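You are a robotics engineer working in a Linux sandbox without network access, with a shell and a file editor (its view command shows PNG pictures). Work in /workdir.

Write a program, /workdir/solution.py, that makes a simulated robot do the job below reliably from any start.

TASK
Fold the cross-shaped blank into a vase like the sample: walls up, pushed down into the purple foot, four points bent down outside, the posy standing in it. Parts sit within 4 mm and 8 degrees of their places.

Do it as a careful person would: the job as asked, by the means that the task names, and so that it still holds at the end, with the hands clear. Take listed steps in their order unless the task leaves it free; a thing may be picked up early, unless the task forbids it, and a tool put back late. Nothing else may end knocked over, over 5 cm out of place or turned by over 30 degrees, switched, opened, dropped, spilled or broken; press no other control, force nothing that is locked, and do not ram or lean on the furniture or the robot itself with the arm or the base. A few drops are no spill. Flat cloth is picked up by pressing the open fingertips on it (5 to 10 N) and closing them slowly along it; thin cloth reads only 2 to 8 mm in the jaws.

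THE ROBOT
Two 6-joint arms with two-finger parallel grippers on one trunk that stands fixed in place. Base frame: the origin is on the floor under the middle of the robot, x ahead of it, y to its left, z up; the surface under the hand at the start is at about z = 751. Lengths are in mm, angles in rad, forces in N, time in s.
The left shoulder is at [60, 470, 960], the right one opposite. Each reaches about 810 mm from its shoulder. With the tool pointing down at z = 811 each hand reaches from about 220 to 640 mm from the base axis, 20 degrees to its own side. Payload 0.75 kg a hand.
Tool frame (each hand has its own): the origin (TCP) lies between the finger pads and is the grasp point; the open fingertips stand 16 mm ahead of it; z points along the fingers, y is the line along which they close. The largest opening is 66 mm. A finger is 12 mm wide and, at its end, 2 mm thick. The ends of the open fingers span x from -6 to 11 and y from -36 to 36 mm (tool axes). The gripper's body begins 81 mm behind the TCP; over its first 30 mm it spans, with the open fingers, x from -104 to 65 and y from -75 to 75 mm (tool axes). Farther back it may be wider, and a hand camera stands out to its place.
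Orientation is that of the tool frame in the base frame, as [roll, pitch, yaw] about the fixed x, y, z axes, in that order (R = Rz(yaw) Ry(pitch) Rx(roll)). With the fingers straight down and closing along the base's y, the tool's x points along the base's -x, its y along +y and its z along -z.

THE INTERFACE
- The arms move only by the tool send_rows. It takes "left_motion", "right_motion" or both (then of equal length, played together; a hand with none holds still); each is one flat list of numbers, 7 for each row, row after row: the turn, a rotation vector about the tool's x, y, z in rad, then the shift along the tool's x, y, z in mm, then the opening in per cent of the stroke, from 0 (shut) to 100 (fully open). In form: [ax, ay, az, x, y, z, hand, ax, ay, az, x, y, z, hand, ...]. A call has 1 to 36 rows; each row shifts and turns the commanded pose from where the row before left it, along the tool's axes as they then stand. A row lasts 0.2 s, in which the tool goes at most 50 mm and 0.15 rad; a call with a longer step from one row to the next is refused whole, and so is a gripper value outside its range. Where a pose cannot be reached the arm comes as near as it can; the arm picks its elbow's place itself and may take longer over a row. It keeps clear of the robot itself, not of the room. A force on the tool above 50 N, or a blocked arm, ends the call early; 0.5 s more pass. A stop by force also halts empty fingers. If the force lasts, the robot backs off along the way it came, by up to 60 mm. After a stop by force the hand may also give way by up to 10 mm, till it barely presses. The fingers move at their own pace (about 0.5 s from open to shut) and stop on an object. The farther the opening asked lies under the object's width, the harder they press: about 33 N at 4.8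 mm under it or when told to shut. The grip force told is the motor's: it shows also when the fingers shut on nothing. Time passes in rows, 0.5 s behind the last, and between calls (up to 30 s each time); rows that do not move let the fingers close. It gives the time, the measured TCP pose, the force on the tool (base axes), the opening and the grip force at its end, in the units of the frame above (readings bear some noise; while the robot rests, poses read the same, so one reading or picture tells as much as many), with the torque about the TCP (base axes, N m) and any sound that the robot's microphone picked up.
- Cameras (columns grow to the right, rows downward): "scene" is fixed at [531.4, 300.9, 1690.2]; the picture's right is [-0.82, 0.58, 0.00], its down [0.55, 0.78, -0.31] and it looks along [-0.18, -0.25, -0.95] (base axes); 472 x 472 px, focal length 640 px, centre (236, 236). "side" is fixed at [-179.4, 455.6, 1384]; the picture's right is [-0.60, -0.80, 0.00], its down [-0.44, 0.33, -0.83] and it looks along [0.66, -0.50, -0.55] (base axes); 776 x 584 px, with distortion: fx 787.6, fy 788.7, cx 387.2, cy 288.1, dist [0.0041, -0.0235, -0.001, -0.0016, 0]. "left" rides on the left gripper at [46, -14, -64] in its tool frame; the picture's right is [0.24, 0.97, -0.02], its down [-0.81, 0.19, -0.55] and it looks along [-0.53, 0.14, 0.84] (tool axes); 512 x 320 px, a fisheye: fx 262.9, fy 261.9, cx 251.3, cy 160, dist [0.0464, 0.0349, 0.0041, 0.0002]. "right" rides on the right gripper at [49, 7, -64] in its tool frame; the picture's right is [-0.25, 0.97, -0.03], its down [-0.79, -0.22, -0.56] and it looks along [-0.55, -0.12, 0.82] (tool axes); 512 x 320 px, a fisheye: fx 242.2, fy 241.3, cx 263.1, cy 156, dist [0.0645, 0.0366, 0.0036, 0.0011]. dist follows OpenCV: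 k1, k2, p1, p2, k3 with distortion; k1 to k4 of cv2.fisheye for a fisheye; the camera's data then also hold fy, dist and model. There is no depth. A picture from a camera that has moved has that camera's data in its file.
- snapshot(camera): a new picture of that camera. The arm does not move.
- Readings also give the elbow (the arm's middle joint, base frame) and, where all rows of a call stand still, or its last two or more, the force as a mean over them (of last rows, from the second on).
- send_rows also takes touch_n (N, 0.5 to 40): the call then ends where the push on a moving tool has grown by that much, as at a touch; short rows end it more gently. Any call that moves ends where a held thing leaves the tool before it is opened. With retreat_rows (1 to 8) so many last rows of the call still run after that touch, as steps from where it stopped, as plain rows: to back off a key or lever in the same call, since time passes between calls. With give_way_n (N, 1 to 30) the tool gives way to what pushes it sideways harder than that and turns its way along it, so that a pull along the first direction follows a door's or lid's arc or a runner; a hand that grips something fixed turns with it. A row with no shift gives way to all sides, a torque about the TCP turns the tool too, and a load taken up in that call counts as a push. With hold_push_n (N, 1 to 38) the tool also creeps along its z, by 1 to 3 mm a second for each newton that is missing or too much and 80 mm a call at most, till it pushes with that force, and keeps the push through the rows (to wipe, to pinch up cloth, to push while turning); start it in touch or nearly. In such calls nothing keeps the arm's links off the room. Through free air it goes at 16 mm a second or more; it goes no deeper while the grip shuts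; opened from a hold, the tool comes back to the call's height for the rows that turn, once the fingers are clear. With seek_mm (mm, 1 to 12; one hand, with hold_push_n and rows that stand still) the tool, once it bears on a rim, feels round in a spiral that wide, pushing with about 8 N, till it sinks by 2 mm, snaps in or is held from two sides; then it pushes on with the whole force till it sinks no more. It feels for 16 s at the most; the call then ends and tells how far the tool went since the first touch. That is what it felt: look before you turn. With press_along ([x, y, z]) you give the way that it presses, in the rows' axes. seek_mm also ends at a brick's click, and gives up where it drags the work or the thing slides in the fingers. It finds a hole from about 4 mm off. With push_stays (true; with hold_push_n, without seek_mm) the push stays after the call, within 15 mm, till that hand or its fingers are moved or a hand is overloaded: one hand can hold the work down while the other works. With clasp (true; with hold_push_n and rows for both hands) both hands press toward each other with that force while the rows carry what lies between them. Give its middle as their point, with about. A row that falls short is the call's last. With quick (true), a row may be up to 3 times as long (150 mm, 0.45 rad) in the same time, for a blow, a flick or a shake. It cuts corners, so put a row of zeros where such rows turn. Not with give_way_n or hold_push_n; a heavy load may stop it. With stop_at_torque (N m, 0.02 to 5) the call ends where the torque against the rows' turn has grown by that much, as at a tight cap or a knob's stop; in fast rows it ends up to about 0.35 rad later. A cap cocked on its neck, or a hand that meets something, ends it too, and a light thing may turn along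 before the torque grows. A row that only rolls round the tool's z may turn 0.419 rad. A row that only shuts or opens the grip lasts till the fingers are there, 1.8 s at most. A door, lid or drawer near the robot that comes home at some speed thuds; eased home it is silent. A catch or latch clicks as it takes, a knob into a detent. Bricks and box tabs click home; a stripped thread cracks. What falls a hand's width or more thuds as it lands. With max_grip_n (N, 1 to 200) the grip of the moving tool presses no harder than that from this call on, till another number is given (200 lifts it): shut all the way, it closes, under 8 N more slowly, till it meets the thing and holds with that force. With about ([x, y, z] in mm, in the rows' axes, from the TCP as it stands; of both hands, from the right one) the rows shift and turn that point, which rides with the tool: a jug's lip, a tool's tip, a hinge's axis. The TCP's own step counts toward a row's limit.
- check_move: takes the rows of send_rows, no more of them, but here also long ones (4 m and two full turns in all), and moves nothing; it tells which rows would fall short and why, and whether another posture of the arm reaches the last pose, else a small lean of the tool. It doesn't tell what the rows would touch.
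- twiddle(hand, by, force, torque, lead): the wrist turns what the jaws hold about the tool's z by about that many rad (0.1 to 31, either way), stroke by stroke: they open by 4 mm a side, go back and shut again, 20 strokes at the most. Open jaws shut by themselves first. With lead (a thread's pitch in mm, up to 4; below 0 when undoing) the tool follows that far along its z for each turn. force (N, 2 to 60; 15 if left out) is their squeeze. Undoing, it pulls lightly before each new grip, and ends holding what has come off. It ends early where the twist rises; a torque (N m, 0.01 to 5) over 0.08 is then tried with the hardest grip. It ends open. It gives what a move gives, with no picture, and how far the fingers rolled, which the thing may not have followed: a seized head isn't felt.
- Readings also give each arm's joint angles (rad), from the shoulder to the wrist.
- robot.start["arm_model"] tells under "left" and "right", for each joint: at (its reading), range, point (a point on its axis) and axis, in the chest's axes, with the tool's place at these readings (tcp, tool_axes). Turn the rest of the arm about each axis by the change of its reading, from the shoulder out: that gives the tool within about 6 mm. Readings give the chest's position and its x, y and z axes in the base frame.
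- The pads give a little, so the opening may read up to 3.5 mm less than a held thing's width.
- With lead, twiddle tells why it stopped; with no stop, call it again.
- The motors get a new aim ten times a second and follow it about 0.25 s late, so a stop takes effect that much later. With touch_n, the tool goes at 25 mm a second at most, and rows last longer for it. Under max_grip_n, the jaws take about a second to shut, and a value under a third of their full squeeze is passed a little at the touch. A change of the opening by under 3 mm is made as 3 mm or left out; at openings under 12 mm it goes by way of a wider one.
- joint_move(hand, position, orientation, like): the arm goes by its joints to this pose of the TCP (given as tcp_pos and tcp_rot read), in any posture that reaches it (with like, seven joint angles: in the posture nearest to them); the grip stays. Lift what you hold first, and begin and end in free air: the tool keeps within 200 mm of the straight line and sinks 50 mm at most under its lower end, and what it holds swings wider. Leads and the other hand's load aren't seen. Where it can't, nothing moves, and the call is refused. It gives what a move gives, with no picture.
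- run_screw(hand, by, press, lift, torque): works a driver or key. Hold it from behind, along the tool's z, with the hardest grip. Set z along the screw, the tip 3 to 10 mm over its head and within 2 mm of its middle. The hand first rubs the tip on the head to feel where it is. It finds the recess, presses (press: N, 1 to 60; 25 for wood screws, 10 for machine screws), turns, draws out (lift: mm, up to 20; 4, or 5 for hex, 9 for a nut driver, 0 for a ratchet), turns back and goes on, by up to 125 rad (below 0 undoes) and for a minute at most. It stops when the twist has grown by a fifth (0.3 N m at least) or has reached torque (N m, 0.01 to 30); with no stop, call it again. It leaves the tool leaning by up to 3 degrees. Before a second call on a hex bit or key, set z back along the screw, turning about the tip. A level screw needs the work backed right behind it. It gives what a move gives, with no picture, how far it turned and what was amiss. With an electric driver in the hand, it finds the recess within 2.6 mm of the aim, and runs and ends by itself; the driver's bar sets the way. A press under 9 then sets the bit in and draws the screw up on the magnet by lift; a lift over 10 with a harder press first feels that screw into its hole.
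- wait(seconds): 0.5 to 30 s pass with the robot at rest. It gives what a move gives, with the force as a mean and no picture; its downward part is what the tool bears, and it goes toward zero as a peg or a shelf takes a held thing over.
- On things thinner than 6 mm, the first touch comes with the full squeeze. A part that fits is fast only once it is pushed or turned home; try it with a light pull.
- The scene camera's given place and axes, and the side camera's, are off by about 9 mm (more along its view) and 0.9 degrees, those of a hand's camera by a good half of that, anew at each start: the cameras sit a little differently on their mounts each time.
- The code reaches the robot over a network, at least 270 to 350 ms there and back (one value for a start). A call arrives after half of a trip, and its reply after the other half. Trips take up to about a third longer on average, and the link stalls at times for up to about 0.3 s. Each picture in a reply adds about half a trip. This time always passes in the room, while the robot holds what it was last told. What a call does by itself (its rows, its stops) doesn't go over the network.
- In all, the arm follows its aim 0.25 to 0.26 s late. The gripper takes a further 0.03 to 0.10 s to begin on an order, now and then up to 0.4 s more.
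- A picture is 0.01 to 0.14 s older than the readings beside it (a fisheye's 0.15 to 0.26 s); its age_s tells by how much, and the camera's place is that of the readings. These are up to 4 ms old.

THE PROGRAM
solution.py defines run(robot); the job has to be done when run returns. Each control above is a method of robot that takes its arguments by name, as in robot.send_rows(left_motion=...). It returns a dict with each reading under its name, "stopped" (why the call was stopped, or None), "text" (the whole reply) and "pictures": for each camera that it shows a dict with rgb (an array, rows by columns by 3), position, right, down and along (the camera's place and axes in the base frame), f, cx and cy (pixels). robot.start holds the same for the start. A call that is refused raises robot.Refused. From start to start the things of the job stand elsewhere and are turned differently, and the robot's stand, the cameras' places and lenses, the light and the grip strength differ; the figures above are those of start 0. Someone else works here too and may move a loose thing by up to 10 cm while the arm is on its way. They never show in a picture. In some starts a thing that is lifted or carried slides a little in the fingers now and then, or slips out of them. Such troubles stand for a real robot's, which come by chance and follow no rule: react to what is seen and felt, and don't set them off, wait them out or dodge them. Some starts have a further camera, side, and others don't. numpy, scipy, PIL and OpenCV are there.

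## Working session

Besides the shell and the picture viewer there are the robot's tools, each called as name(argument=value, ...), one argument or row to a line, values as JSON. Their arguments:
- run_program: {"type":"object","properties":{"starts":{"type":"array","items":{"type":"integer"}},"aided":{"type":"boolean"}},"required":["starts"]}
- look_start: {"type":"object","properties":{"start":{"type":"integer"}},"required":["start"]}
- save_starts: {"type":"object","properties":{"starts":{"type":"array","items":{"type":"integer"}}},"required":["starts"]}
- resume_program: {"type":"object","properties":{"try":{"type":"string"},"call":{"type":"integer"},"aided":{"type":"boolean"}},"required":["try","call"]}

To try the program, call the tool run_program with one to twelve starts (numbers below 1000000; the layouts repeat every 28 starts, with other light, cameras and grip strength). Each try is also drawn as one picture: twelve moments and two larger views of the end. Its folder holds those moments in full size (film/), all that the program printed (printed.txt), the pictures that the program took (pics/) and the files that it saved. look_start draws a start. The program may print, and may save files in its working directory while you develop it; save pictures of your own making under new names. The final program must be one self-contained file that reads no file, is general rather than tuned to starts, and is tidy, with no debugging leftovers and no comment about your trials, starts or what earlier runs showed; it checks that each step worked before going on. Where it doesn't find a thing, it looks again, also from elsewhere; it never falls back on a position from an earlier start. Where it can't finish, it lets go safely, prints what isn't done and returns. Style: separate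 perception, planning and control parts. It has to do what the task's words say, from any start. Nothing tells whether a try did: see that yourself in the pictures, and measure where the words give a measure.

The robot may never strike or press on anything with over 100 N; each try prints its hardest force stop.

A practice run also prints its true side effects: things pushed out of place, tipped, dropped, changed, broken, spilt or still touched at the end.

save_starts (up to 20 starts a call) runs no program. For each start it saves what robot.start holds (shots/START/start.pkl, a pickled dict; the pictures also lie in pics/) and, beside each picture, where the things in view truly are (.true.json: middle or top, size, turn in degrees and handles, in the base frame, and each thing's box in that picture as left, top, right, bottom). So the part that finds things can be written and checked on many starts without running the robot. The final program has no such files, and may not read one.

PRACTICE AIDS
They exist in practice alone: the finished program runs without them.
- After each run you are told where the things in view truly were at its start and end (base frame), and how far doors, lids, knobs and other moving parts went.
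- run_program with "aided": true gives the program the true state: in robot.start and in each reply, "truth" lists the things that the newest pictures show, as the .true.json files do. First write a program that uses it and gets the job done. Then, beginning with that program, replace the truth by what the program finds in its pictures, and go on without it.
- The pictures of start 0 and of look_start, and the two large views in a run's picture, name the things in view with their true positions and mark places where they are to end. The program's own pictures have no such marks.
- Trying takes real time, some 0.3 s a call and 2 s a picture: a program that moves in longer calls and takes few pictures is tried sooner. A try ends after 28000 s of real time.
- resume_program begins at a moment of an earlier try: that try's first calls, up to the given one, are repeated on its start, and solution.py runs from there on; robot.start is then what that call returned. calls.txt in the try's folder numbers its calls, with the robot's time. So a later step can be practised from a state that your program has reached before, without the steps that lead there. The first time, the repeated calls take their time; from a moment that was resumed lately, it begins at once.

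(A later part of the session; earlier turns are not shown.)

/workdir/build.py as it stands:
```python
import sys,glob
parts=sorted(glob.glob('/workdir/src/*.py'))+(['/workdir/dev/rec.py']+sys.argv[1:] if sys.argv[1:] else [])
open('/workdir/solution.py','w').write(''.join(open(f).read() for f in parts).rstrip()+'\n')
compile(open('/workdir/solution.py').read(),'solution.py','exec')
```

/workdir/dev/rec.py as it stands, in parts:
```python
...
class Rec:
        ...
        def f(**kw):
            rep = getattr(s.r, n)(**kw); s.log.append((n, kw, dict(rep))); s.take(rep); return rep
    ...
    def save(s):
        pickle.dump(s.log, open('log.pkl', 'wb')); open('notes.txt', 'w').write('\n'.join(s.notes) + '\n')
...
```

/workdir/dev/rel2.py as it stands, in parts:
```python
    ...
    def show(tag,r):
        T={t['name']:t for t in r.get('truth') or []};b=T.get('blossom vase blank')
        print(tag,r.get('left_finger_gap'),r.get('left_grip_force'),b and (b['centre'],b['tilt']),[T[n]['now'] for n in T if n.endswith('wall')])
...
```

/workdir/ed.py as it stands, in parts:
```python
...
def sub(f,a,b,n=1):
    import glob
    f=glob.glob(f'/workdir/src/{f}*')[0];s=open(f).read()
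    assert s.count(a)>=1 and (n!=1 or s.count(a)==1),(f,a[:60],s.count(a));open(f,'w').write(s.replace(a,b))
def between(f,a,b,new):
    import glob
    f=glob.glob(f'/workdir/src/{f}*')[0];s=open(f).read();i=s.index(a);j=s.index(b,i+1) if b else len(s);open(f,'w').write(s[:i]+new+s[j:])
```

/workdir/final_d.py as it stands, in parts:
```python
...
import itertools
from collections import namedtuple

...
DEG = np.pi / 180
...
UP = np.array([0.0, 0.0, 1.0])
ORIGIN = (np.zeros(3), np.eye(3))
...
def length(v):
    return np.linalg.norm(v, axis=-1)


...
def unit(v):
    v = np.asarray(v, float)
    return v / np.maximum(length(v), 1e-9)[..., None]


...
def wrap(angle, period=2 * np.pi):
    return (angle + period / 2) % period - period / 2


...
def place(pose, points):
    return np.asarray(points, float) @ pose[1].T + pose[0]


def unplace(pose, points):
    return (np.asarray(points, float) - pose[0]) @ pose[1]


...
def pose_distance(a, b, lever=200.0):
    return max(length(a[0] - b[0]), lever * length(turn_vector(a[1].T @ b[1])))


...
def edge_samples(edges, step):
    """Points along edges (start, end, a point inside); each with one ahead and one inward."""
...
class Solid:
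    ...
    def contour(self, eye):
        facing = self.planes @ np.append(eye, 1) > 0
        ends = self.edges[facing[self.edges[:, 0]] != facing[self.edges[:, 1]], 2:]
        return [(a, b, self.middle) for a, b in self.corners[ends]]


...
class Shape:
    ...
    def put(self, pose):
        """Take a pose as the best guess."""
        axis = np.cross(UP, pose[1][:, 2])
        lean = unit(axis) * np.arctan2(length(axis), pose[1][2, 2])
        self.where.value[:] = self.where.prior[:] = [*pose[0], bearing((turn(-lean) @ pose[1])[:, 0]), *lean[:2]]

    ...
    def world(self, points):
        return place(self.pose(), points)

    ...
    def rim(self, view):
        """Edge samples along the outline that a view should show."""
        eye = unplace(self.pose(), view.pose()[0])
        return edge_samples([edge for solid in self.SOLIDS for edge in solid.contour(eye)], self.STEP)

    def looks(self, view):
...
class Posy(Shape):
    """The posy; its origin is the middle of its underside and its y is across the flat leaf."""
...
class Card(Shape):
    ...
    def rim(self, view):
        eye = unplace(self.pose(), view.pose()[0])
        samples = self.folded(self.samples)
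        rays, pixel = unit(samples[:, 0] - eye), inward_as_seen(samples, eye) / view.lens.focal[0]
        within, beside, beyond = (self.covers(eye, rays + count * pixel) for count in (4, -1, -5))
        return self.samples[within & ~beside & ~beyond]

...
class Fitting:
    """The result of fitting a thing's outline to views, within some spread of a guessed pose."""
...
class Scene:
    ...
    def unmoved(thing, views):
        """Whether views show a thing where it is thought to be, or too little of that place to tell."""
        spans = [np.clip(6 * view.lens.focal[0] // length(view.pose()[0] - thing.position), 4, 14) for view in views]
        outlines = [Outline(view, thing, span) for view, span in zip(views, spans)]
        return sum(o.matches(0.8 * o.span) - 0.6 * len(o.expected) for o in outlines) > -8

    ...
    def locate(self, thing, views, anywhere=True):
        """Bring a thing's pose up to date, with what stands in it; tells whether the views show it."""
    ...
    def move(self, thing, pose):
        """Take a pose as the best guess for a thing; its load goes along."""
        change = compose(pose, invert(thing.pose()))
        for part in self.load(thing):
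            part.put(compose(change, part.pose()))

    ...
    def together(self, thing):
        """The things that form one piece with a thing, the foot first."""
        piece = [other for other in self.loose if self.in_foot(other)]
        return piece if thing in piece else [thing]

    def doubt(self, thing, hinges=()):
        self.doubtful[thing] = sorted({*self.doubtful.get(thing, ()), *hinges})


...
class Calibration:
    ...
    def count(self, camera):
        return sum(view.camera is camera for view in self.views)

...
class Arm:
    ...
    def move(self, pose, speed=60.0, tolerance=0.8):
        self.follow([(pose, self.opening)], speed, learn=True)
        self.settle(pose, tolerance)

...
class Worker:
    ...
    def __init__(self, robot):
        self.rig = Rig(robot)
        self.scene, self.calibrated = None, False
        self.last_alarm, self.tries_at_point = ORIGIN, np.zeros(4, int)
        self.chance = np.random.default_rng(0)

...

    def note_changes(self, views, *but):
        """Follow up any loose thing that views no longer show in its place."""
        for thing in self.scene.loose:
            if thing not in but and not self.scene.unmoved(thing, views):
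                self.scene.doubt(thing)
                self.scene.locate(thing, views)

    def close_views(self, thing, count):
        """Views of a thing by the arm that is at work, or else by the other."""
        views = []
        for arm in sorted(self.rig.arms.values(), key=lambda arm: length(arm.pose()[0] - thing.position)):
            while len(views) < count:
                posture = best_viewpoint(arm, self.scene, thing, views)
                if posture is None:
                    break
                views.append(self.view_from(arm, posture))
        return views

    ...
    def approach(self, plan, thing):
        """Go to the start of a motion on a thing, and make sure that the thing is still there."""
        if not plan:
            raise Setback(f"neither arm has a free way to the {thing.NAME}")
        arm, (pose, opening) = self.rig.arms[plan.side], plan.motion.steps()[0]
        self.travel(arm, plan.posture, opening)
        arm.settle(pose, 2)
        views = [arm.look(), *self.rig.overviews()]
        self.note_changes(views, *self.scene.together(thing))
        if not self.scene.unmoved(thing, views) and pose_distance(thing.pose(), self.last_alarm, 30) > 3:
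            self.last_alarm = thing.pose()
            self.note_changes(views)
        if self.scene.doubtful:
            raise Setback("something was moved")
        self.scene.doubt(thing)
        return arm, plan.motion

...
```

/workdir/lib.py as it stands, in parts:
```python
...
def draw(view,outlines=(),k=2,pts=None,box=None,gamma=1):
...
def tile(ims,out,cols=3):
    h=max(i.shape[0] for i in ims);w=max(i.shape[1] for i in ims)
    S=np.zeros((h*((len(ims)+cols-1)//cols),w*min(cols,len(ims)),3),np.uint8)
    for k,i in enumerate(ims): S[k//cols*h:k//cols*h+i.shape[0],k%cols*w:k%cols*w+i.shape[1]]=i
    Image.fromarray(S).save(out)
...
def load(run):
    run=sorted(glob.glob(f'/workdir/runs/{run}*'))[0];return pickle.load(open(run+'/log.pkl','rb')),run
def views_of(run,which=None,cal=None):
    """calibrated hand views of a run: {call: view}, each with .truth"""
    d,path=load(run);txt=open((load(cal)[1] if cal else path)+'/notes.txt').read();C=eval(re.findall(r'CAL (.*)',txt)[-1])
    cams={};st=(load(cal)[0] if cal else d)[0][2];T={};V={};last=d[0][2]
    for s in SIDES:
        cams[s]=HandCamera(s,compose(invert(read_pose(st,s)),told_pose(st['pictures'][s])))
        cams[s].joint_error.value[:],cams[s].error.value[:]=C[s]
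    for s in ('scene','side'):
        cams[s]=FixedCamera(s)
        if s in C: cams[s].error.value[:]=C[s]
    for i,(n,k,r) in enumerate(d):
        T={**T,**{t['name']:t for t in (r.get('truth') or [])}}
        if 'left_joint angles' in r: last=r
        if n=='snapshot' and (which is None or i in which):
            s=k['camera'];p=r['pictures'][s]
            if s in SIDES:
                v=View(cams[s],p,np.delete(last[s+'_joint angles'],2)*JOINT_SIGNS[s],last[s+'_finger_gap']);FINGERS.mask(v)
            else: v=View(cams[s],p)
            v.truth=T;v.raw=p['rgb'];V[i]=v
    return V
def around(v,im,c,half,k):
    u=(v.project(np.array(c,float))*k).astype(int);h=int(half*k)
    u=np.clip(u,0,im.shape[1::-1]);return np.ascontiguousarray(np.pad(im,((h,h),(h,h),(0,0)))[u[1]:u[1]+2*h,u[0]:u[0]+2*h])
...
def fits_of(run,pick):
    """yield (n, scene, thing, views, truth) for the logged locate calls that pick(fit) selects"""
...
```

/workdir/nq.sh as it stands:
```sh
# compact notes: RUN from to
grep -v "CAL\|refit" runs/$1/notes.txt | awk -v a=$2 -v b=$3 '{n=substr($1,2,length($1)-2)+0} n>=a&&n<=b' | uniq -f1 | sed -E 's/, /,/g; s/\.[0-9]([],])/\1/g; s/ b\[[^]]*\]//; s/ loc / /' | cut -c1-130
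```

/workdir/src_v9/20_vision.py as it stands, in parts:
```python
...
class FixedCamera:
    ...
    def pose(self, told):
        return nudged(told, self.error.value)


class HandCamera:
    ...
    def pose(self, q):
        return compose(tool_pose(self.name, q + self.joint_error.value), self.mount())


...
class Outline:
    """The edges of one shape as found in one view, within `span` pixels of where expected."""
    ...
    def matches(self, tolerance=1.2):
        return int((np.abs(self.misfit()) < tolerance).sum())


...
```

View /workdir/runs/057_start917002/film.png

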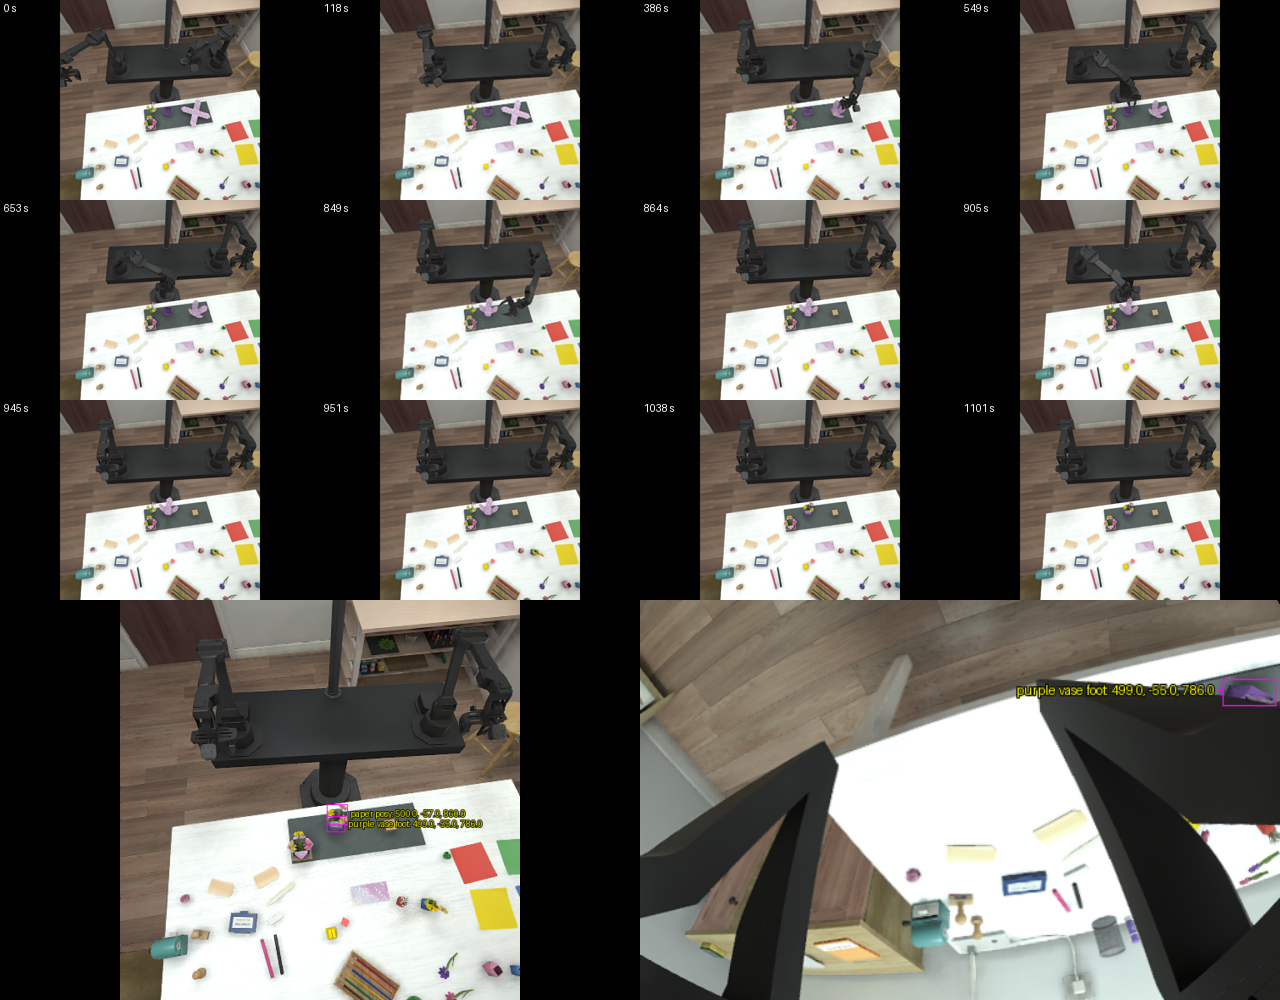

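```bash
cd /workdir; python build.py dev/full.py; cat dev/rec.py | head -60; grep -n "def plan_room" -B62 -A40 src/55_motions.py
```

```text
# ---------------- development harness
import pickle, time, traceback
_job_run = globals().get("run")
np.set_printoptions(precision=1, suppress=True, linewidth=200)
class Rec:
    def __init__(s, robot):
        s.r = robot; s.start = robot.start; s.Refused = robot.Refused; s.log = [('start', {}, dict(robot.start))]
        s.truth = {}; s.take(robot.start); s.notes = []
    def take(s, rep):
        t = rep.get('truth') or []
        for x in (t['things'] if isinstance(t, dict) else t): s.truth[x['name']] = x
    def __getattr__(s, n):
        def f(**kw):
            rep = getattr(s.r, n)(**kw); s.log.append((n, kw, dict(rep))); s.take(rep); return rep
        return f
    def note(s, *a):
        s.notes.append(f'[{len(s.log)-1}] ' + ' '.join(str(x) for x in a))
    def save(s):
        pickle.dump(s.log, open('log.pkl', 'wb')); open('notes.txt', 'w').write('\n'.join(s.notes) + '\n')
    def state(s, tag='', cam='side'):
        if cam: s.snapshot(camera=cam)
        T = s.truth; o = tag
        for n in ('blossom vase blank', 'purple vase foot', 'paper posy'):
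            t = T[n]; o += f" | {n[-5:]} {[int(x) for x in t['centre']]} y{t['yaw']:.0f} t{t['tilt']}"
        for k in ('wall', 'point'):
            o += f' | {k} ' + ' '.join(f"{T[f'blossom vase blank {w} {k}']['now']:.1f}" for w in ('front', 'right', 'back', 'left'))
        s.note(o)
def run(robot):
    global REC
    REC = Rec(robot)
    try: experiment(REC)
    except Exception: REC.note(traceback.format_exc()); print(traceback.format_exc()[-600:])
    finally: REC.save()
296-def plan_bend(scene, walls):
297-    motions = [Bend(scene.card, *way) for way in itertools.product(walls, (1, -1), (16, 10), (0, 15 * DEG, -15 * DEG))]
298-    return best_plan(motions, obstacles(scene, scene.card, scene.foot))
299-
300-
301-def in_sweep(scene, thing):
302-    """Whether a thing is in the way of the flat blank as it is turned on its stand."""
303-    return scene.card.walls.min() < WALL_CREASED and apart(thing.world(thing.hull()), scene.stand).min() < 138
304-
305-
306-def layout_gains(scene):
307-    """Places for the foot and the posy (their present ones first), and the room to work that each pair gains."""
308-    def short(spots, other, wanted):
309-        return np.maximum(wanted - apart(spots, other), 0)
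310-
311-    def beyond_reach(a, a_most, b, b_most):
312-        """How far two places are from being both within the reach of one arm."""
313-        return np.min([np.maximum(apart(a, point) - a_most, 0) + np.maximum(apart(b, point) - b_most, 0)
314-                       for point in SHOULDER.values()], axis=0)
315-
316-    def choices(thing):
317-        spots = scene.board.world(grid(np.arange(-64, 65, 8), np.arange(-252, 253, 8), [0]))
318-        spots = np.vstack([thing.position, spots])
319-        way = length(spots - thing.position)
320-        relay = np.minimum(beyond_reach(spots, 660, spots[0], 670), 12)
321-        return spots, (0.05 * way + 12 * (way > 0) + relay) / (5 if seated else 1)
322-
323-    card, foot, posy = scene.card, scene.foot, scene.posy
324-    seated = scene.deep_in_foot(card)
325-    on_stand = 131 if card.walls.min() < WALL_CREASED else 40 if scene.in_foot(card) else 70
326-    feet, foot_cost = choices(foot)
327-    foot_cost += (2 * np.maximum(36 - scene.board.margin(feet), 0) + 2 * short(feet, scene.stand, on_stand + 54)
328-                  + 0.7 * short(feet, scene.sample.position, 175) + 2 * short(feet, scene.sample.position, 155))
329-    foot_cost += 2 * beyond_reach(feet, 670, scene.stand, 780) * (not scene.in_foot(card))
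330-    foot_cost[1:] += 1e6 * (scene.in_foot(card) and not seated)
331-    posies, posy_cost = choices(posy)
332-    posy_cost += 2 * short(posies, scene.stand, on_stand + 62) + short(posies, scene.sample.position, 125)
333-    posy_cost[1:] += 1e6 * posy.lies
334-    feet = feet[:, None]
335-    in_the_way = np.minimum(short(feet, posy.position, 110), short(posies, foot.position, 110))
336-    cost = (foot_cost[:, None] + posy_cost + in_the_way + 0.7 * short(feet, posies, 165)
337-            + 2 * beyond_reach(feet, 530, posies, 650 if card.points.min() < POINT_BENT else 570))
338-    # With the blank seated, room is only sought where the present layout has failed.
339-    cost += 40 * seated * ((apart(feet, foot.position) < 30) & (apart(posies, posy.position) < 30))
340-    return feet[:, 0], posies, cost[0, 0] - cost
341-
342-
343-def plan_relay(scene, thing, planner, places, goal):
344-    """The first of two moves that pass a thing from one arm to the other on its way to a goal, or None."""
345-    start = thing.pose()
346-    others = [scene.stand] + [other.position for other in (scene.foot, scene.posy, scene.sample) if other is not thing]
347-    stops = [spot for spot in places[1:] if apart(others, spot).min() > 125 and apart(spot, thing.position) > 30]
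348-    for stop in sorted(stops, key=lambda spot: apart(list(SHOULDER.values()), spot).max())[:15:5]:
349-        if first := planner(scene, stop):
350-            scene.move(thing, first.motion.path[-1])
351-            second = planner(scene, goal)
352-            scene.move(thing, start)
353-            if second:
354-                return first
355-    return None
356-
357-
358:def plan_room(scene):
359-    """The first move toward the best layout for which all moves can be made: its plan and its thing."""
360-    feet, posies, gains = layout_gains(scene)
361-    before = [thing.pose() for thing in scene.loose]
362-    while gains.max() > 0:
363-        i, j = np.unravel_index(gains.argmax(), gains.shape)
364-        moves = [(scene.foot, plan_foot_move, feet, i, gains), (scene.posy, plan_standing, posies, j, gains.T)]
365-        if apart(feet[i], posies[0]) < apart(posies[j], feet[0]):
366-            moves.reverse()
367-        plans = []
368-        for thing, planner, places, chosen, own_gains in moves:
369-            if chosen:
370-                goal = places[chosen]
371-                plans.append((planner(scene, goal) or plan_relay(scene, thing, planner, places, goal), thing))
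372-                scene.move(thing, (goal, thing.pose()[1]))
373-                if not plans[-1][0]:
374-                    own_gains[1:][apart(places[1:], goal) < 45] = 0
375-        for thing, pose in zip(scene.loose, before):
376-            thing.put(pose)
377-        if all(plan for plan, _ in plans):
378-            return plans[0]
379-    raise Setback("no room could be made")
380-
381-
```

run_program(
  starts=[917002],
  aided=true,
)

```text
start 917002: the program ran to its end; ended at 1098 s after 464 calls; force stops 0; side effects: none; picture: runs/058_start917002/film.png
truly, at the start (base frame, mm): purple vase foot middle [499.0, -54.0, 786.0], turned 78.0 degrees; blossom vase blank middle [534.0, 181.0, 798.0], turned 67.0 degrees; paper posy middle [487.0, -196.0, 854.0], turned 1.0 degrees; blossom vase blank back point middle [432.0, 224.0, 798.0], turned to -0.0 degrees (shut -122.0, open 0.0); blossom vase blank back wall middle [476.0, 205.0, 798.0], turned to -0.1 degrees (shut 90.0, open 0.0); blossom vase blank left point middle [492.0, 79.0, 798.0], turned to -0.0 degrees (shut -122.0, open 0.0); blossom vase blank left wall middle [510.0, 123.0, 798.0], turned to -0.1 degrees (shut 90.0, open 0.0); folding board middle [542.0, 29.0, 779.0], turned -86.0 degrees; blossom vase blank right wall middle [559.0, 239.0, 798.0], turned to -0.2 degrees (shut 90.0, open 0.0); blossom vase blank front wall middle [593.0, 157.0, 798.0], turned to -0.1 degrees (shut 90.0, open 0.0); blossom vase blank right point middle [577.0, 284.0, 798.0], turned to -0.0 degrees (shut -122.0, open 0.0)
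truly, at the end (base frame, mm): purple vase foot middle [500.0, -55.0, 786.0], turned 78.0 degrees; paper posy middle [499.0, -55.0, 860.0], turned -7.0 degrees
truly, parts that move: blossom vase blank back point turns from -122 (shut) to 0 (open) degrees: -0 at the start, -0 to -0 on the way, -0 at the end; blossom vase blank back wall turns from 90 (shut) to 0 (open) degrees: -0.1 at the start, -0.1 to 109.7 on the way, 87.3 at the end; blossom vase blank left point turns from -122 (shut) to 0 (open) degrees: -0 at the start, -0 to -0 on the way, 0 at the end; blossom vase blank left wall turns from 90 (shut) to 0 (open) degrees: -0.1 at the start, -1.4 to 108.5 on the way, 90 at the end; blossom vase blank right wall turns from 90 (shut) to 0 (open) degrees: -0.2 at the start, -0.2 to 108.1 on the way, 87.2 at the end; blossom vase blank front wall turns from 90 (shut) to 0 (open) degrees: -0.1 at the start, -0.6 to 108.3 on the way, 89.9 at the end; blossom vase blank right point turns from -122 (shut) to 0 (open) degrees: -0 at the start, -32.6 to -0 on the way, -13.6 at the end; blossom vase blank front point turns from -122 (shut) to 0 (open) degrees: -0 at the start, -0.1 to -0 on the way, -0.1 at the end
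Setback: something was moved.
Setback: something was moved.
Setback: something was moved.
Setback: something was moved.
Setback: something was moved.
Setback: something was moved.
Setback: something was moved.
Setback: something was moved.
Setback: something was moved.
Setback: neither arm has a free way to the blank.
Setback: neither arm has a free way to the blank.
Setback: neither arm has a free way to the blank.
Setback: neither arm has a free way to the blank.
Setback: neither arm has a free way to the blank.
Setback: neither arm has a free way to the blank.
Setback: neither arm has a free way to the blank.
Setback: the fingers missed the point.
Setback: neither arm has a free way to the blank.
Setback: neither arm has a free way to the blank.
Setback: neither arm has a free way to the blank.
Setback: neither arm has a free way to the blank.
Setback: neither arm has a free way to the blank.
Setback: neither arm has a free way to the blank.
Setback: neither arm has a free way to the blank.
Setback: neither arm has a free way to the blank.
Setback: neither arm has a free way to the blank.
Not done: four points bent down.
```

```bash
cd /workdir; bash nq.sh 058_start917002 0 215 | cut -c1-120 | awk 'NR<=9 || NR>20'
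```

```text
[21] #0 0.73 sample [603,-216,770] y-175 t0.0 ERR [-6,-4,2] y1 T0
[21] #1 0.99 foot [495,-57,770] y-193 t0.0 ERR [-3,-3,2] y-1 T0
[21] #2 0.80 posy [480,-192,770] y-2 t0.4 ERR [-7,-0,3] y-3 T0
[42] cal board [538,25,769] y3 t0.0 ERR [-3,-3,1] y-1 T0
[42] cal blank [532,178,800] y-23 t0.1 ERR [-1,-2,2] y-0 T0 B[0,0,0,0,0,0,0,0]
[42] cal foot [494,-57,770] y-193 t0.1 ERR [-4,-3,2] y-1 T0
[42] cal posy [480,-192,770] y-2 t0.4 ERR [-7,-0,2] y-3 T0
[51] AT left Fold [-23,16,142,41,-42,73]
[53] shut 0.2 27.3
[122] shut 0.2 27.6
[125] #9 0.86 blank [530,172,805] y-174 t14.0 ERR [-2,-2,1] y-0 T14 B[61,59,61,1,0,0,0,0]
[137] #10 0.93 blank [531,179,799] y-173 t0.2 ERR [-2,-2,1] y-0 T0 B[61,59,61,62,0,0,0,0]
[150] MOVED posy [480,-192,770] y-2 t0.4 ERR [-7,-0,2] y-3 T0
[150] #11 0.48 posy [478,-192,771] y1 t0.5 ERR [-7,-1,3] y-0 T0
[150] SETBACK something was moved
[154] MOVED posy [478,-192,771] y1 t0.5 ERR [-7,-1,3] y-0 T0
[154] #12 LOST 0.38 posy [478,-192,771] y1 t0.5 ERR [-7,-1,3] y-0 T0
[162] #13 0.79 posy [481,-192,770] y-1 t0.4 ERR [-6,-1,2] y-2 T0
[167] MOVED posy [481,-192,770] y-1 t0.4 ERR [-6,-1,2] y-2 T0
[167] #14 0.49 posy [479,-193,769] y10 t0.2 ERR [-7,-1,1] y9 T0
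[167] SETBACK something was moved
[171] MOVED posy [479,-193,769] y10 t0.2 ERR [-7,-1,1] y9 T0
[171] #15 LOST 0.36 posy [479,-193,769] y10 t0.2 ERR [-7,-1,1] y9 T0
[179] #16 0.78 posy [481,-192,770] y-2 t0.3 ERR [-6,-1,2] y-3 T0
[184] MOVED posy [481,-192,770] y-2 t0.3 ERR [-6,-1,2] y-3 T0
[184] #17 0.49 posy [478,-192,770] y6 t1.4 ERR [-6,-0,2] y5 T0
[184] SETBACK something was moved
[188] MOVED posy [478,-192,770] y6 t1.4 ERR [-6,-0,2] y5 T0
[188] #18 LOST 0.36 posy [478,-192,770] y6 t1.4 ERR [-6,-0,2] y5 T0
[196] #19 0.78 posy [481,-192,770] y-1 t0.3 ERR [-6,-1,2] y-2 T0
[202] MOVED posy [481,-192,770] y-1 t0.3 ERR [-6,-1,2] y-2 T0
[202] #20 0.46 posy [478,-192,771] y8 t0.6 ERR [-7,-1,3] y7 T0
[202] SETBACK something was moved
[206] MOVED posy [478,-192,771] y8 t0.6 ERR [-7,-1,3] y7 T0
[206] #21 LOST 0.35 posy [478,-192,771] y8 t0.6 ERR [-7,-1,3] y7 T0
[214] #22 0.78 posy [481,-192,770] y-1 t0.4 ERR [-6,-1,2] y-2 T0
```

```bash
cd /workdir; cat > t34.py <<'E'
from lib import *
ims=[]
for n,S,th,views,T in fits_of('058_start917002',lambda f:f[1]=='posy' and 145<max(f[2])<165):
    for v in views:
        span=np.clip(6 * v.lens.focal[0] // length(v.pose()[0] - th.position), 4, 14)
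        o=Outline(v,th,span);print(n,v.camera.name,span,o.matches(0.8*span),len(o.expected))
        k=4 if v.gap is None else 2
        if n==11 or v.gap is None: ims.append(around(v,draw(v,[o],k),th.world(80*UP),170/k,k))
tile(ims,'v/a.png',4)
E
timeout 300 python t34.py; grep -n "^class Outline" -A62 src/20_vision.py; grep -n "^def support" -A8 src/20_vision.py
```

```text
11 right 7.0 8 8
11 scene 4.0 33 81
11 side 4.0 0 0
12 scene 4.0 33 82
12 side 4.0 0 0
13 right 4.0 106 115
13 right 4.0 93 102
13 scene 4.0 32 80
13 side 4.0 66 69
181:class Outline:
182-    """The edges of one shape as found in one view, within `span` pixels of where expected."""
183-
184-    NOISE = 0.6
185-
186-    def __init__(self, view, shape, span):
187-        self.view, self.shape, self.span = view, shape, span
188-        self.unknowns = shape.depends_on(view)
189-        samples = shape.rim(view)
190-        at, ahead, inward = np.moveaxis(shape.pixels(view, samples), 1, 0)
191-        normals = unit(ahead - at)[:, ::-1] * [1, -1]
192-        normals *= np.where(((inward - at) * normals).sum(1) > 0, -1, 1)[:, None]
193-        image, inside, outside, unhidden = shape.looks(view)
194-        in_sight = (sample(unhidden, at - 2.5 * normals, 0) > 0.5) & (sample(unhidden, at + 4 * normals, 0) > 0.5)
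195-        at, normals, self.expected = at[in_sight], normals[in_sight], samples[in_sight, 0]
196-        rows, offsets = self.steps(at, normals, image, inside, outside)
197-        self.points, self.normals = self.expected[rows], normals[rows]
198-        self.pixels = at[rows] + self.normals * offsets[:, None]
199-
200-    def steps(self, at, normals, image, inside, outside):
201-        """Which samples have a step from `inside` to `outside` along their normal, and how far off."""
202-        offsets = np.arange(-self.span - 3, self.span + 3.1, 0.5)
203-        line = at[:, None] + normals[:, None] * offsets[:, None]
204-        colours = sample(image, line)
205-        contrast = length(colours[:, 3:-7] - colours[:, 7:-3])
206-        before, here, after = contrast[:, :-2], contrast[:, 1:-1], contrast[:, 2:]
207-        fitting = sample(inside, line[:, 1:-11], 0) * sample(outside, line[:, 11:-1], 0)
208-        peak = (here >= before) & (here > after) & (here > 8) & (fitting > 0.35)
209-        score = np.where(peak, fitting * np.sqrt(here), 0) / (1 + 0.5 * (offsets[6:-6] / self.span) ** 2)
210-        rows = np.flatnonzero(score.max(1) > 0)
211-        best = rows, score[rows].argmax(1)
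212-        fine = (before[best] - after[best]) / (before[best] - 2 * here[best] + after[best]) / 4
213-        return rows, offsets[6:-6][best[1]] + fine
214-
215-    def misfit(self):
216-        """Distances in pixels between the shape's edges and the found ones."""
217-        return ((self.shape.pixels(self.view, self.points) - self.pixels) * self.normals).sum(1)
218-
219-    def matches(self, tolerance=1.2):
220-        return int((np.abs(self.misfit()) < tolerance).sum())
221-
222-
223-def support(outlines):
224-    """Share of the edge points in sight that were found where the shapes have them."""
225-    return sum(o.matches() for o in outlines) / max(sum(len(o.expected) for o in outlines), 40)
226-
227-
228-def adjust(outlines, free, rounds=3):
229-    """Robust Gauss-Newton fit of the free unknowns."""
230-    ends = np.cumsum([len(u.value) for u in free])
231-    columns = {id(u): np.arange(end - len(u.value), end) for u, end in zip(free, ends)}
232-    spread = np.concatenate([u.spread for u in free])
233-    for _ in range(rounds):
234-        normal = np.eye(len(spread))
235-        slope = np.concatenate([u.value - u.prior for u in free]) / spread
236-        for outline in outlines:
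237-            own = [u for u in outline.unknowns if id(u) in columns]
238-            if not own or not len(outline.points):
239-                continue
240-            misfit, jacobian = outline.misfit(), []
241-            for unknown in own:
242-                for i, step in enumerate(unknown.spread * 1e-4):
243-                    unknown.value[i] += step
223:def support(outlines):
224-    """Share of the edge points in sight that were found where the shapes have them."""
225-    return sum(o.matches() for o in outlines) / max(sum(len(o.expected) for o in outlines), 40)
226-
227-
228-def adjust(outlines, free, rounds=3):
229-    """Robust Gauss-Newton fit of the free unknowns."""
230-    ends = np.cumsum([len(u.value) for u in free])
231-    columns = {id(u): np.arange(end - len(u.value), end) for u, end in zip(free, ends)}
```

View /workdir/v/a.png

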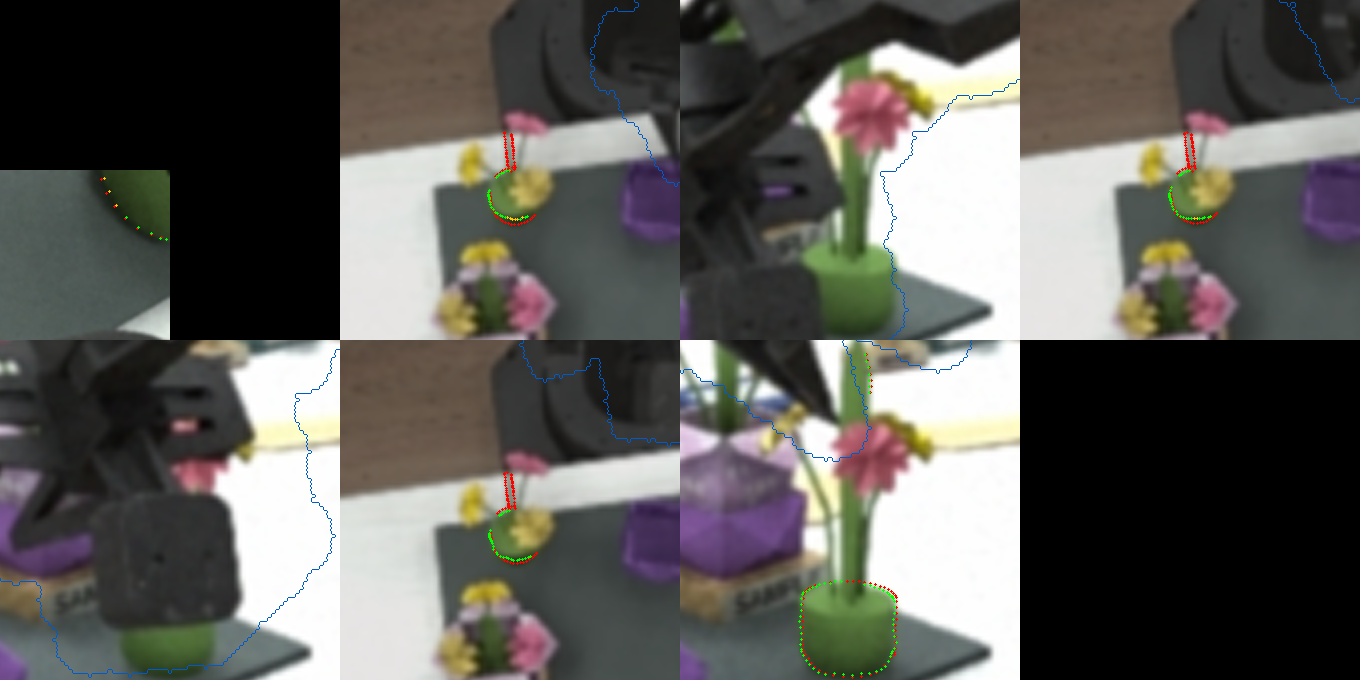

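```bash
cd /workdir; cat > t35.py <<'E'
from lib import *
import os
R=[]
for run in sys.argv[2:]:
    run=os.path.basename(run)
    for n,S,th,views,T in fits_of(run,lambda f:f[1]=='blank' and 50<max(f[2])<140):
        th=S.posy
        if length(th.world([0,-4.6,86])-T['paper posy']['centre'])>14: continue
        for v in views:
            if v.gap is not None: continue
            eye=unplace(th.pose(),v.pose()[0])
            for a,b,m in Posy.LEAF.contour(eye):
                half=abs((m-a)@unit(np.cross(b-a,a-eye)))*v.lens.focal[0]/length(a-eye)
                if length(b-a)<8: continue
                th.rim=lambda view:edge_samples([(a,b,m)],3.0)
                o=Outline(v,th,4);R.append((v.camera.name=='scene',half,o.matches(3.2),len(o.expected)))
np.save(sys.argv[1],np.array(R))
E
(timeout 500 python t35.py /tmp/r1 runs/055_* >/tmp/a.txt 2>&1 &); timeout 500 python t35.py /tmp/r2 runs/056_* runs/058_* runs/049_*; sleep 20; cat /tmp/a.txt; python - <<'E'
import numpy as np
R=np.vstack([np.load('/tmp/r1.npy'),np.load('/tmp/r2.npy')])
for c in (1,0):
  for a in np.arange(1,8,.5):
    r=R[(R[:,0]==c)&(R[:,1]>=a)&(R[:,1]<a+.5)]
    if r[:,3].sum(): print(c,a,int(r[:,3].sum()),round(r[:,2].sum()/r[:,3].sum(),2))
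E
```

```text
1 1.0 102 0.49
1 1.5 20 0.8
1 2.0 435 0.92
1 2.5 484 0.86
1 3.0 1090 0.72
1 3.5 1342 0.98
1 4.0 1051 0.97
1 4.5 514 1.0
1 5.0 555 0.91
1 5.5 231 0.93
1 6.0 141 0.56
1 6.5 112 0.56
1 7.0 99 0.52
1 7.5 61 0.57
0 2.0 232 0.91
0 2.5 351 0.61
0 3.0 264 0.7
0 3.5 353 0.77
0 4.0 340 0.95
0 4.5 1079 0.94
0 5.0 613 0.96
0 5.5 120 0.96
0 6.0 217 0.96
0 6.5 670 0.98
0 7.0 358 0.89
0 7.5 381 0.97
```

```bash
cd /workdir; cat > e.py <<'E'
from ed import *
sub('30_','''        """Edge samples along the outline that a view should show."""
        eye = unplace(self.pose(), view.pose()[0])
        return edge_samples([edge for solid in self.SOLIDS for edge in solid.contour(eye)], self.STEP)
''','''        """Edge samples along the outline that a view should show; parts that look very thin are left out."""
        def pixels_deep(a, b, middle):
            return abs((middle - a) @ unit(np.cross(b - a, a - eye))) * view.lens.focal[0] / length(a - eye)

        eye = unplace(self.pose(), view.pose()[0])
        edges = [edge for solid in self.SOLIDS for edge in solid.contour(eye) if pixels_deep(*edge) > 2]
        return edge_samples(edges, self.STEP)
''')
between('60_','    def note_changes(','    def close_views(','''    def note_changes(self, views, *but):
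        """Follow up any loose thing that views no longer show in its place.

        One that was missed at this place before, and was there all the same, must show up elsewhere to count.
        """
        scene = self.scene
        for thing in scene.loose:
            if thing not in but and not scene.unmoved(thing, views):
                before = thing.pose()
                scene.locate(thing, views)
                if length(np.array([thing.position, self.missed_at[thing]]) - before[0]).max() < 6:
                    scene.move(thing, before)
                else:
                    scene.doubt(thing)
                self.missed_at[thing] = before[0]

''')
sub('60_','''        self.last_alarm, self.tries_at_point = ORIGIN, np.zeros(4, int)
''','''        self.missed_at, self.tries_at_point = defaultdict(lambda: ORIGIN[0]), np.zeros(4, int)
''')
sub('60_','''        self.note_changes(views, *self.scene.together(thing))
        if not self.scene.unmoved(thing, views) and pose_distance(thing.pose(), self.last_alarm, 30) > 3:
            self.last_alarm = thing.pose()
            self.note_changes(views)
''','''        in_place = self.scene.together(thing) if self.scene.unmoved(thing, views) else []
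        self.note_changes(views, *in_place)
''')
sub('00_','from collections import namedtuple','from collections import defaultdict, namedtuple')
E
python e.py; grep -n "def edge_samples" -A12 src/20_vision.py; timeout 300 python t34.py; grep -n "last_alarm" -r src dev/full.py dev/x5.py sim.py; cat dev/x5.py
```

```text
170:def edge_samples(edges, step):
171-    """Points along edges (start, end, a point inside); each with one ahead and one inward."""
172-    start, end, inner = np.moveaxis(np.reshape(edges, (-1, 3, 3)), 1, 0)
173-    counts = np.maximum(length(end - start) // step, 1).astype(int)
174-    edge = np.repeat(np.arange(len(counts)), counts)
175-    shares = (np.arange(len(edge)) - (np.cumsum(counts) - counts)[edge] + 0.5) / counts[edge]
176-    points = start[edge] + shares[:, None] * (end - start)[edge]
177-    return np.stack([points, points + 0.2 * unit(end - start)[edge],
178-                     points + 0.2 * unit(inner[edge] - points)], 1)
179-
180-
181-class Outline:
182-    """The edges of one shape as found in one view, within `span` pixels of where expected."""
11 right 7.0 8 8
11 scene 4.0 33 38
11 side 4.0 0 0
12 scene 4.0 33 39
12 side 4.0 0 0
13 right 4.0 106 115
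13 right 4.0 93 102
13 scene 4.0 32 37
13 side 4.0 66 69

def job_run(R):
    """no side camera, and beliefs shifted as if things had been moved"""
    R.start = dict(R.start); R.start['pictures'] = {k: v for k, v in R.start['pictures'].items() if k != 'side'}
    rng = np.random.default_rng(int(R.start['pictures']['scene']['rgb'].sum())); global next_stage, plan_room
    old = next_stage; seen = set()
    def shove(S, th):
        for _ in range(200):
            p = th.position + rng.uniform(20, 100) * heading(rng.uniform(0, 6.3))
            others = [t for t in (S.foot, S.posy, S.sample) if t not in S.load(th)]
            if S.board.margin(p) > 30 and all(apart(p, t.position) > 120 for t in others) and apart(p, S.stand) > 110:
                S.move(th, (p, rot_z(rng.uniform(-.4, .4)) @ th.pose()[1])); R.note('SHOVE', against_truth(th, R.truth)); return
    def next_stage(S, tried):
        st = old(S, tried)
        if st and st.result not in seen:
            seen.add(st.result)
            th = {'blank set in the foot': S.foot, 'blank pushed down': S.foot, 'four points bent down': S.foot, 'posy standing in the vase': [S.posy, S.foot][rng.integers(2)], 'walls up': S.posy}.get(st.result)
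            if th and rng.random() < .6 and not S.posy.lies: shove(S, th); st = old(S, tried)
        return st
    _job_run(R)
```

```bash
cd /workdir; cat > t36.py <<'E'
from lib import *
for n,S,th,views,T in fits_of('058_start917002',lambda f:f[1]=='posy' and 160<max(f[2])<165):
    for v in views:
        th.put((v.pose()[0]+v.pose()[1][:,2]*40000,np.eye(3)))
        o=Outline(v,th,4);print(len(th.rim(v)),o.matches(),len(o.expected),S.unmoved(th,[v]))
    f=Fitting(th,views,th.pose());print(f.support,f.score)
# regression: posy fits of earlier runs
for run in ('056_start889024','056_start889002','055_start882018','055_start952008','055_start994015'):
    for n,S,th,views,T in fits_of(run,lambda f:f[1]=='posy' and max(f[2])>45):
        ok=S.locate(th,views);t=T['paper posy']
        print(run[-6:],n,ok,(th.world([0,-4.6,86])-t['centre']).round(),round(wrap(th.yaw-t['yaw']*DEG)/DEG),S.unmoved(th,views),end=' | ')
        print(re.findall(rf'#{n} .*ERR(.*)',open(load(run)[1]+'/notes.txt').read())[0])
E
timeout 550 python t36.py; awk 'length>120' src/*.py
```

```text
0 0 0 True
0 0 0 True
0 0 0 True
0 0 0 True
0.0 -0.0
889024 3 True [2. 3. 2.] -1 True |  [2.1, 3.2, 1.7] y-1 T0
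889024 4 True [ 2.  2. -1.] 1 True |  [2.0, 1.8, -0.9] y1 T0
889024 18 True [ 3.  2. -1.] 0 True |  [2.6, 2.3, -0.6] y0 T0
889024 19 True [ 3.  3. -0.] -1 True |  [2.9, 2.8, -0.1] y-1 T0
889024 30 True [ 1.  4. -0.] 1 True |  [1.1, 3.6, -0.1] y1 T0
889024 33 True [ 1.  2. -2.] 1 True |  [0.6, 2.2, -1.6] y2 T0
889002 15 True [-6. -1.  4.] 0 True |  [-5.8, -0.8, 3.8] y-0 T1
889002 16 True [-6. -0.  0.] -1 True |  [-6.3, -0.3, 0.2] y-1 T0
889002 30 True [-3. -0. -0.] 0 True |  [-2.6, -0.4, -0.1] y0 T0
889002 33 True [ 0.  0. -1.] 1 True |  [0.8, 0.4, -1.0] y2 T0
882018 3 True [ 8. -6.  2.] 0 True |  [8.5, -6.2, 2.1] y-0 T0
882018 4 True [ 8. -6.  1.] -1 True |  [8.3, -6.0, 1.3] y-1 T0
882018 28 True [12. -8.  1.] 4 True |  [12.3, -8.0, 1.1] y4 T1
882018 31 True [12. -7.  0.] -3 True |  [11.4, -7.1, 0.3] y-3 T0
952008 13 True [4. 3. 2.] 3 True |  [4.0, 2.9, 2.4] y3 T0
952008 14 True [5. 3. 1.] 1 True |  [4.8, 2.7, 1.4] y1 T0
952008 17 True [5. 4. 3.] -11 True |  [4.6, 3.8, 2.6] y-11 T0
952008 18 True [5. 4. 2.] -4 True |  [5.2, 4.1, 2.1] y-4 T0
952008 32 True [2. 4. 1.] 0 True |  [2.5, 4.3, 1.0] y-0 T1
952008 35 True [2. 4. 0.] 3 True |  [2.4, 4.2, 0.4] y3 T0
994015 11 True [1. 2. 4.] -1 True |  [0.6, 2.4, 3.8] y-1 T0
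994015 12 True [2. 2. 2.] 0 True |  [1.6, 2.3, 2.4] y0 T0
994015 28 True [-1.  2.  1.] -1 True |  [-0.8, 2.5, 1.1] y-1 T1
994015 31 True [-0.  2.  1.] 0 True |  [-0.1, 2.1, 1.2] y0 T0
```

```bash
cd /workdir; cp -r src src_v10; python build.py dev/full.py; df -h /workdir | tail -1
```

```text
/dev/vda        252G   25G   57G  30% /
```

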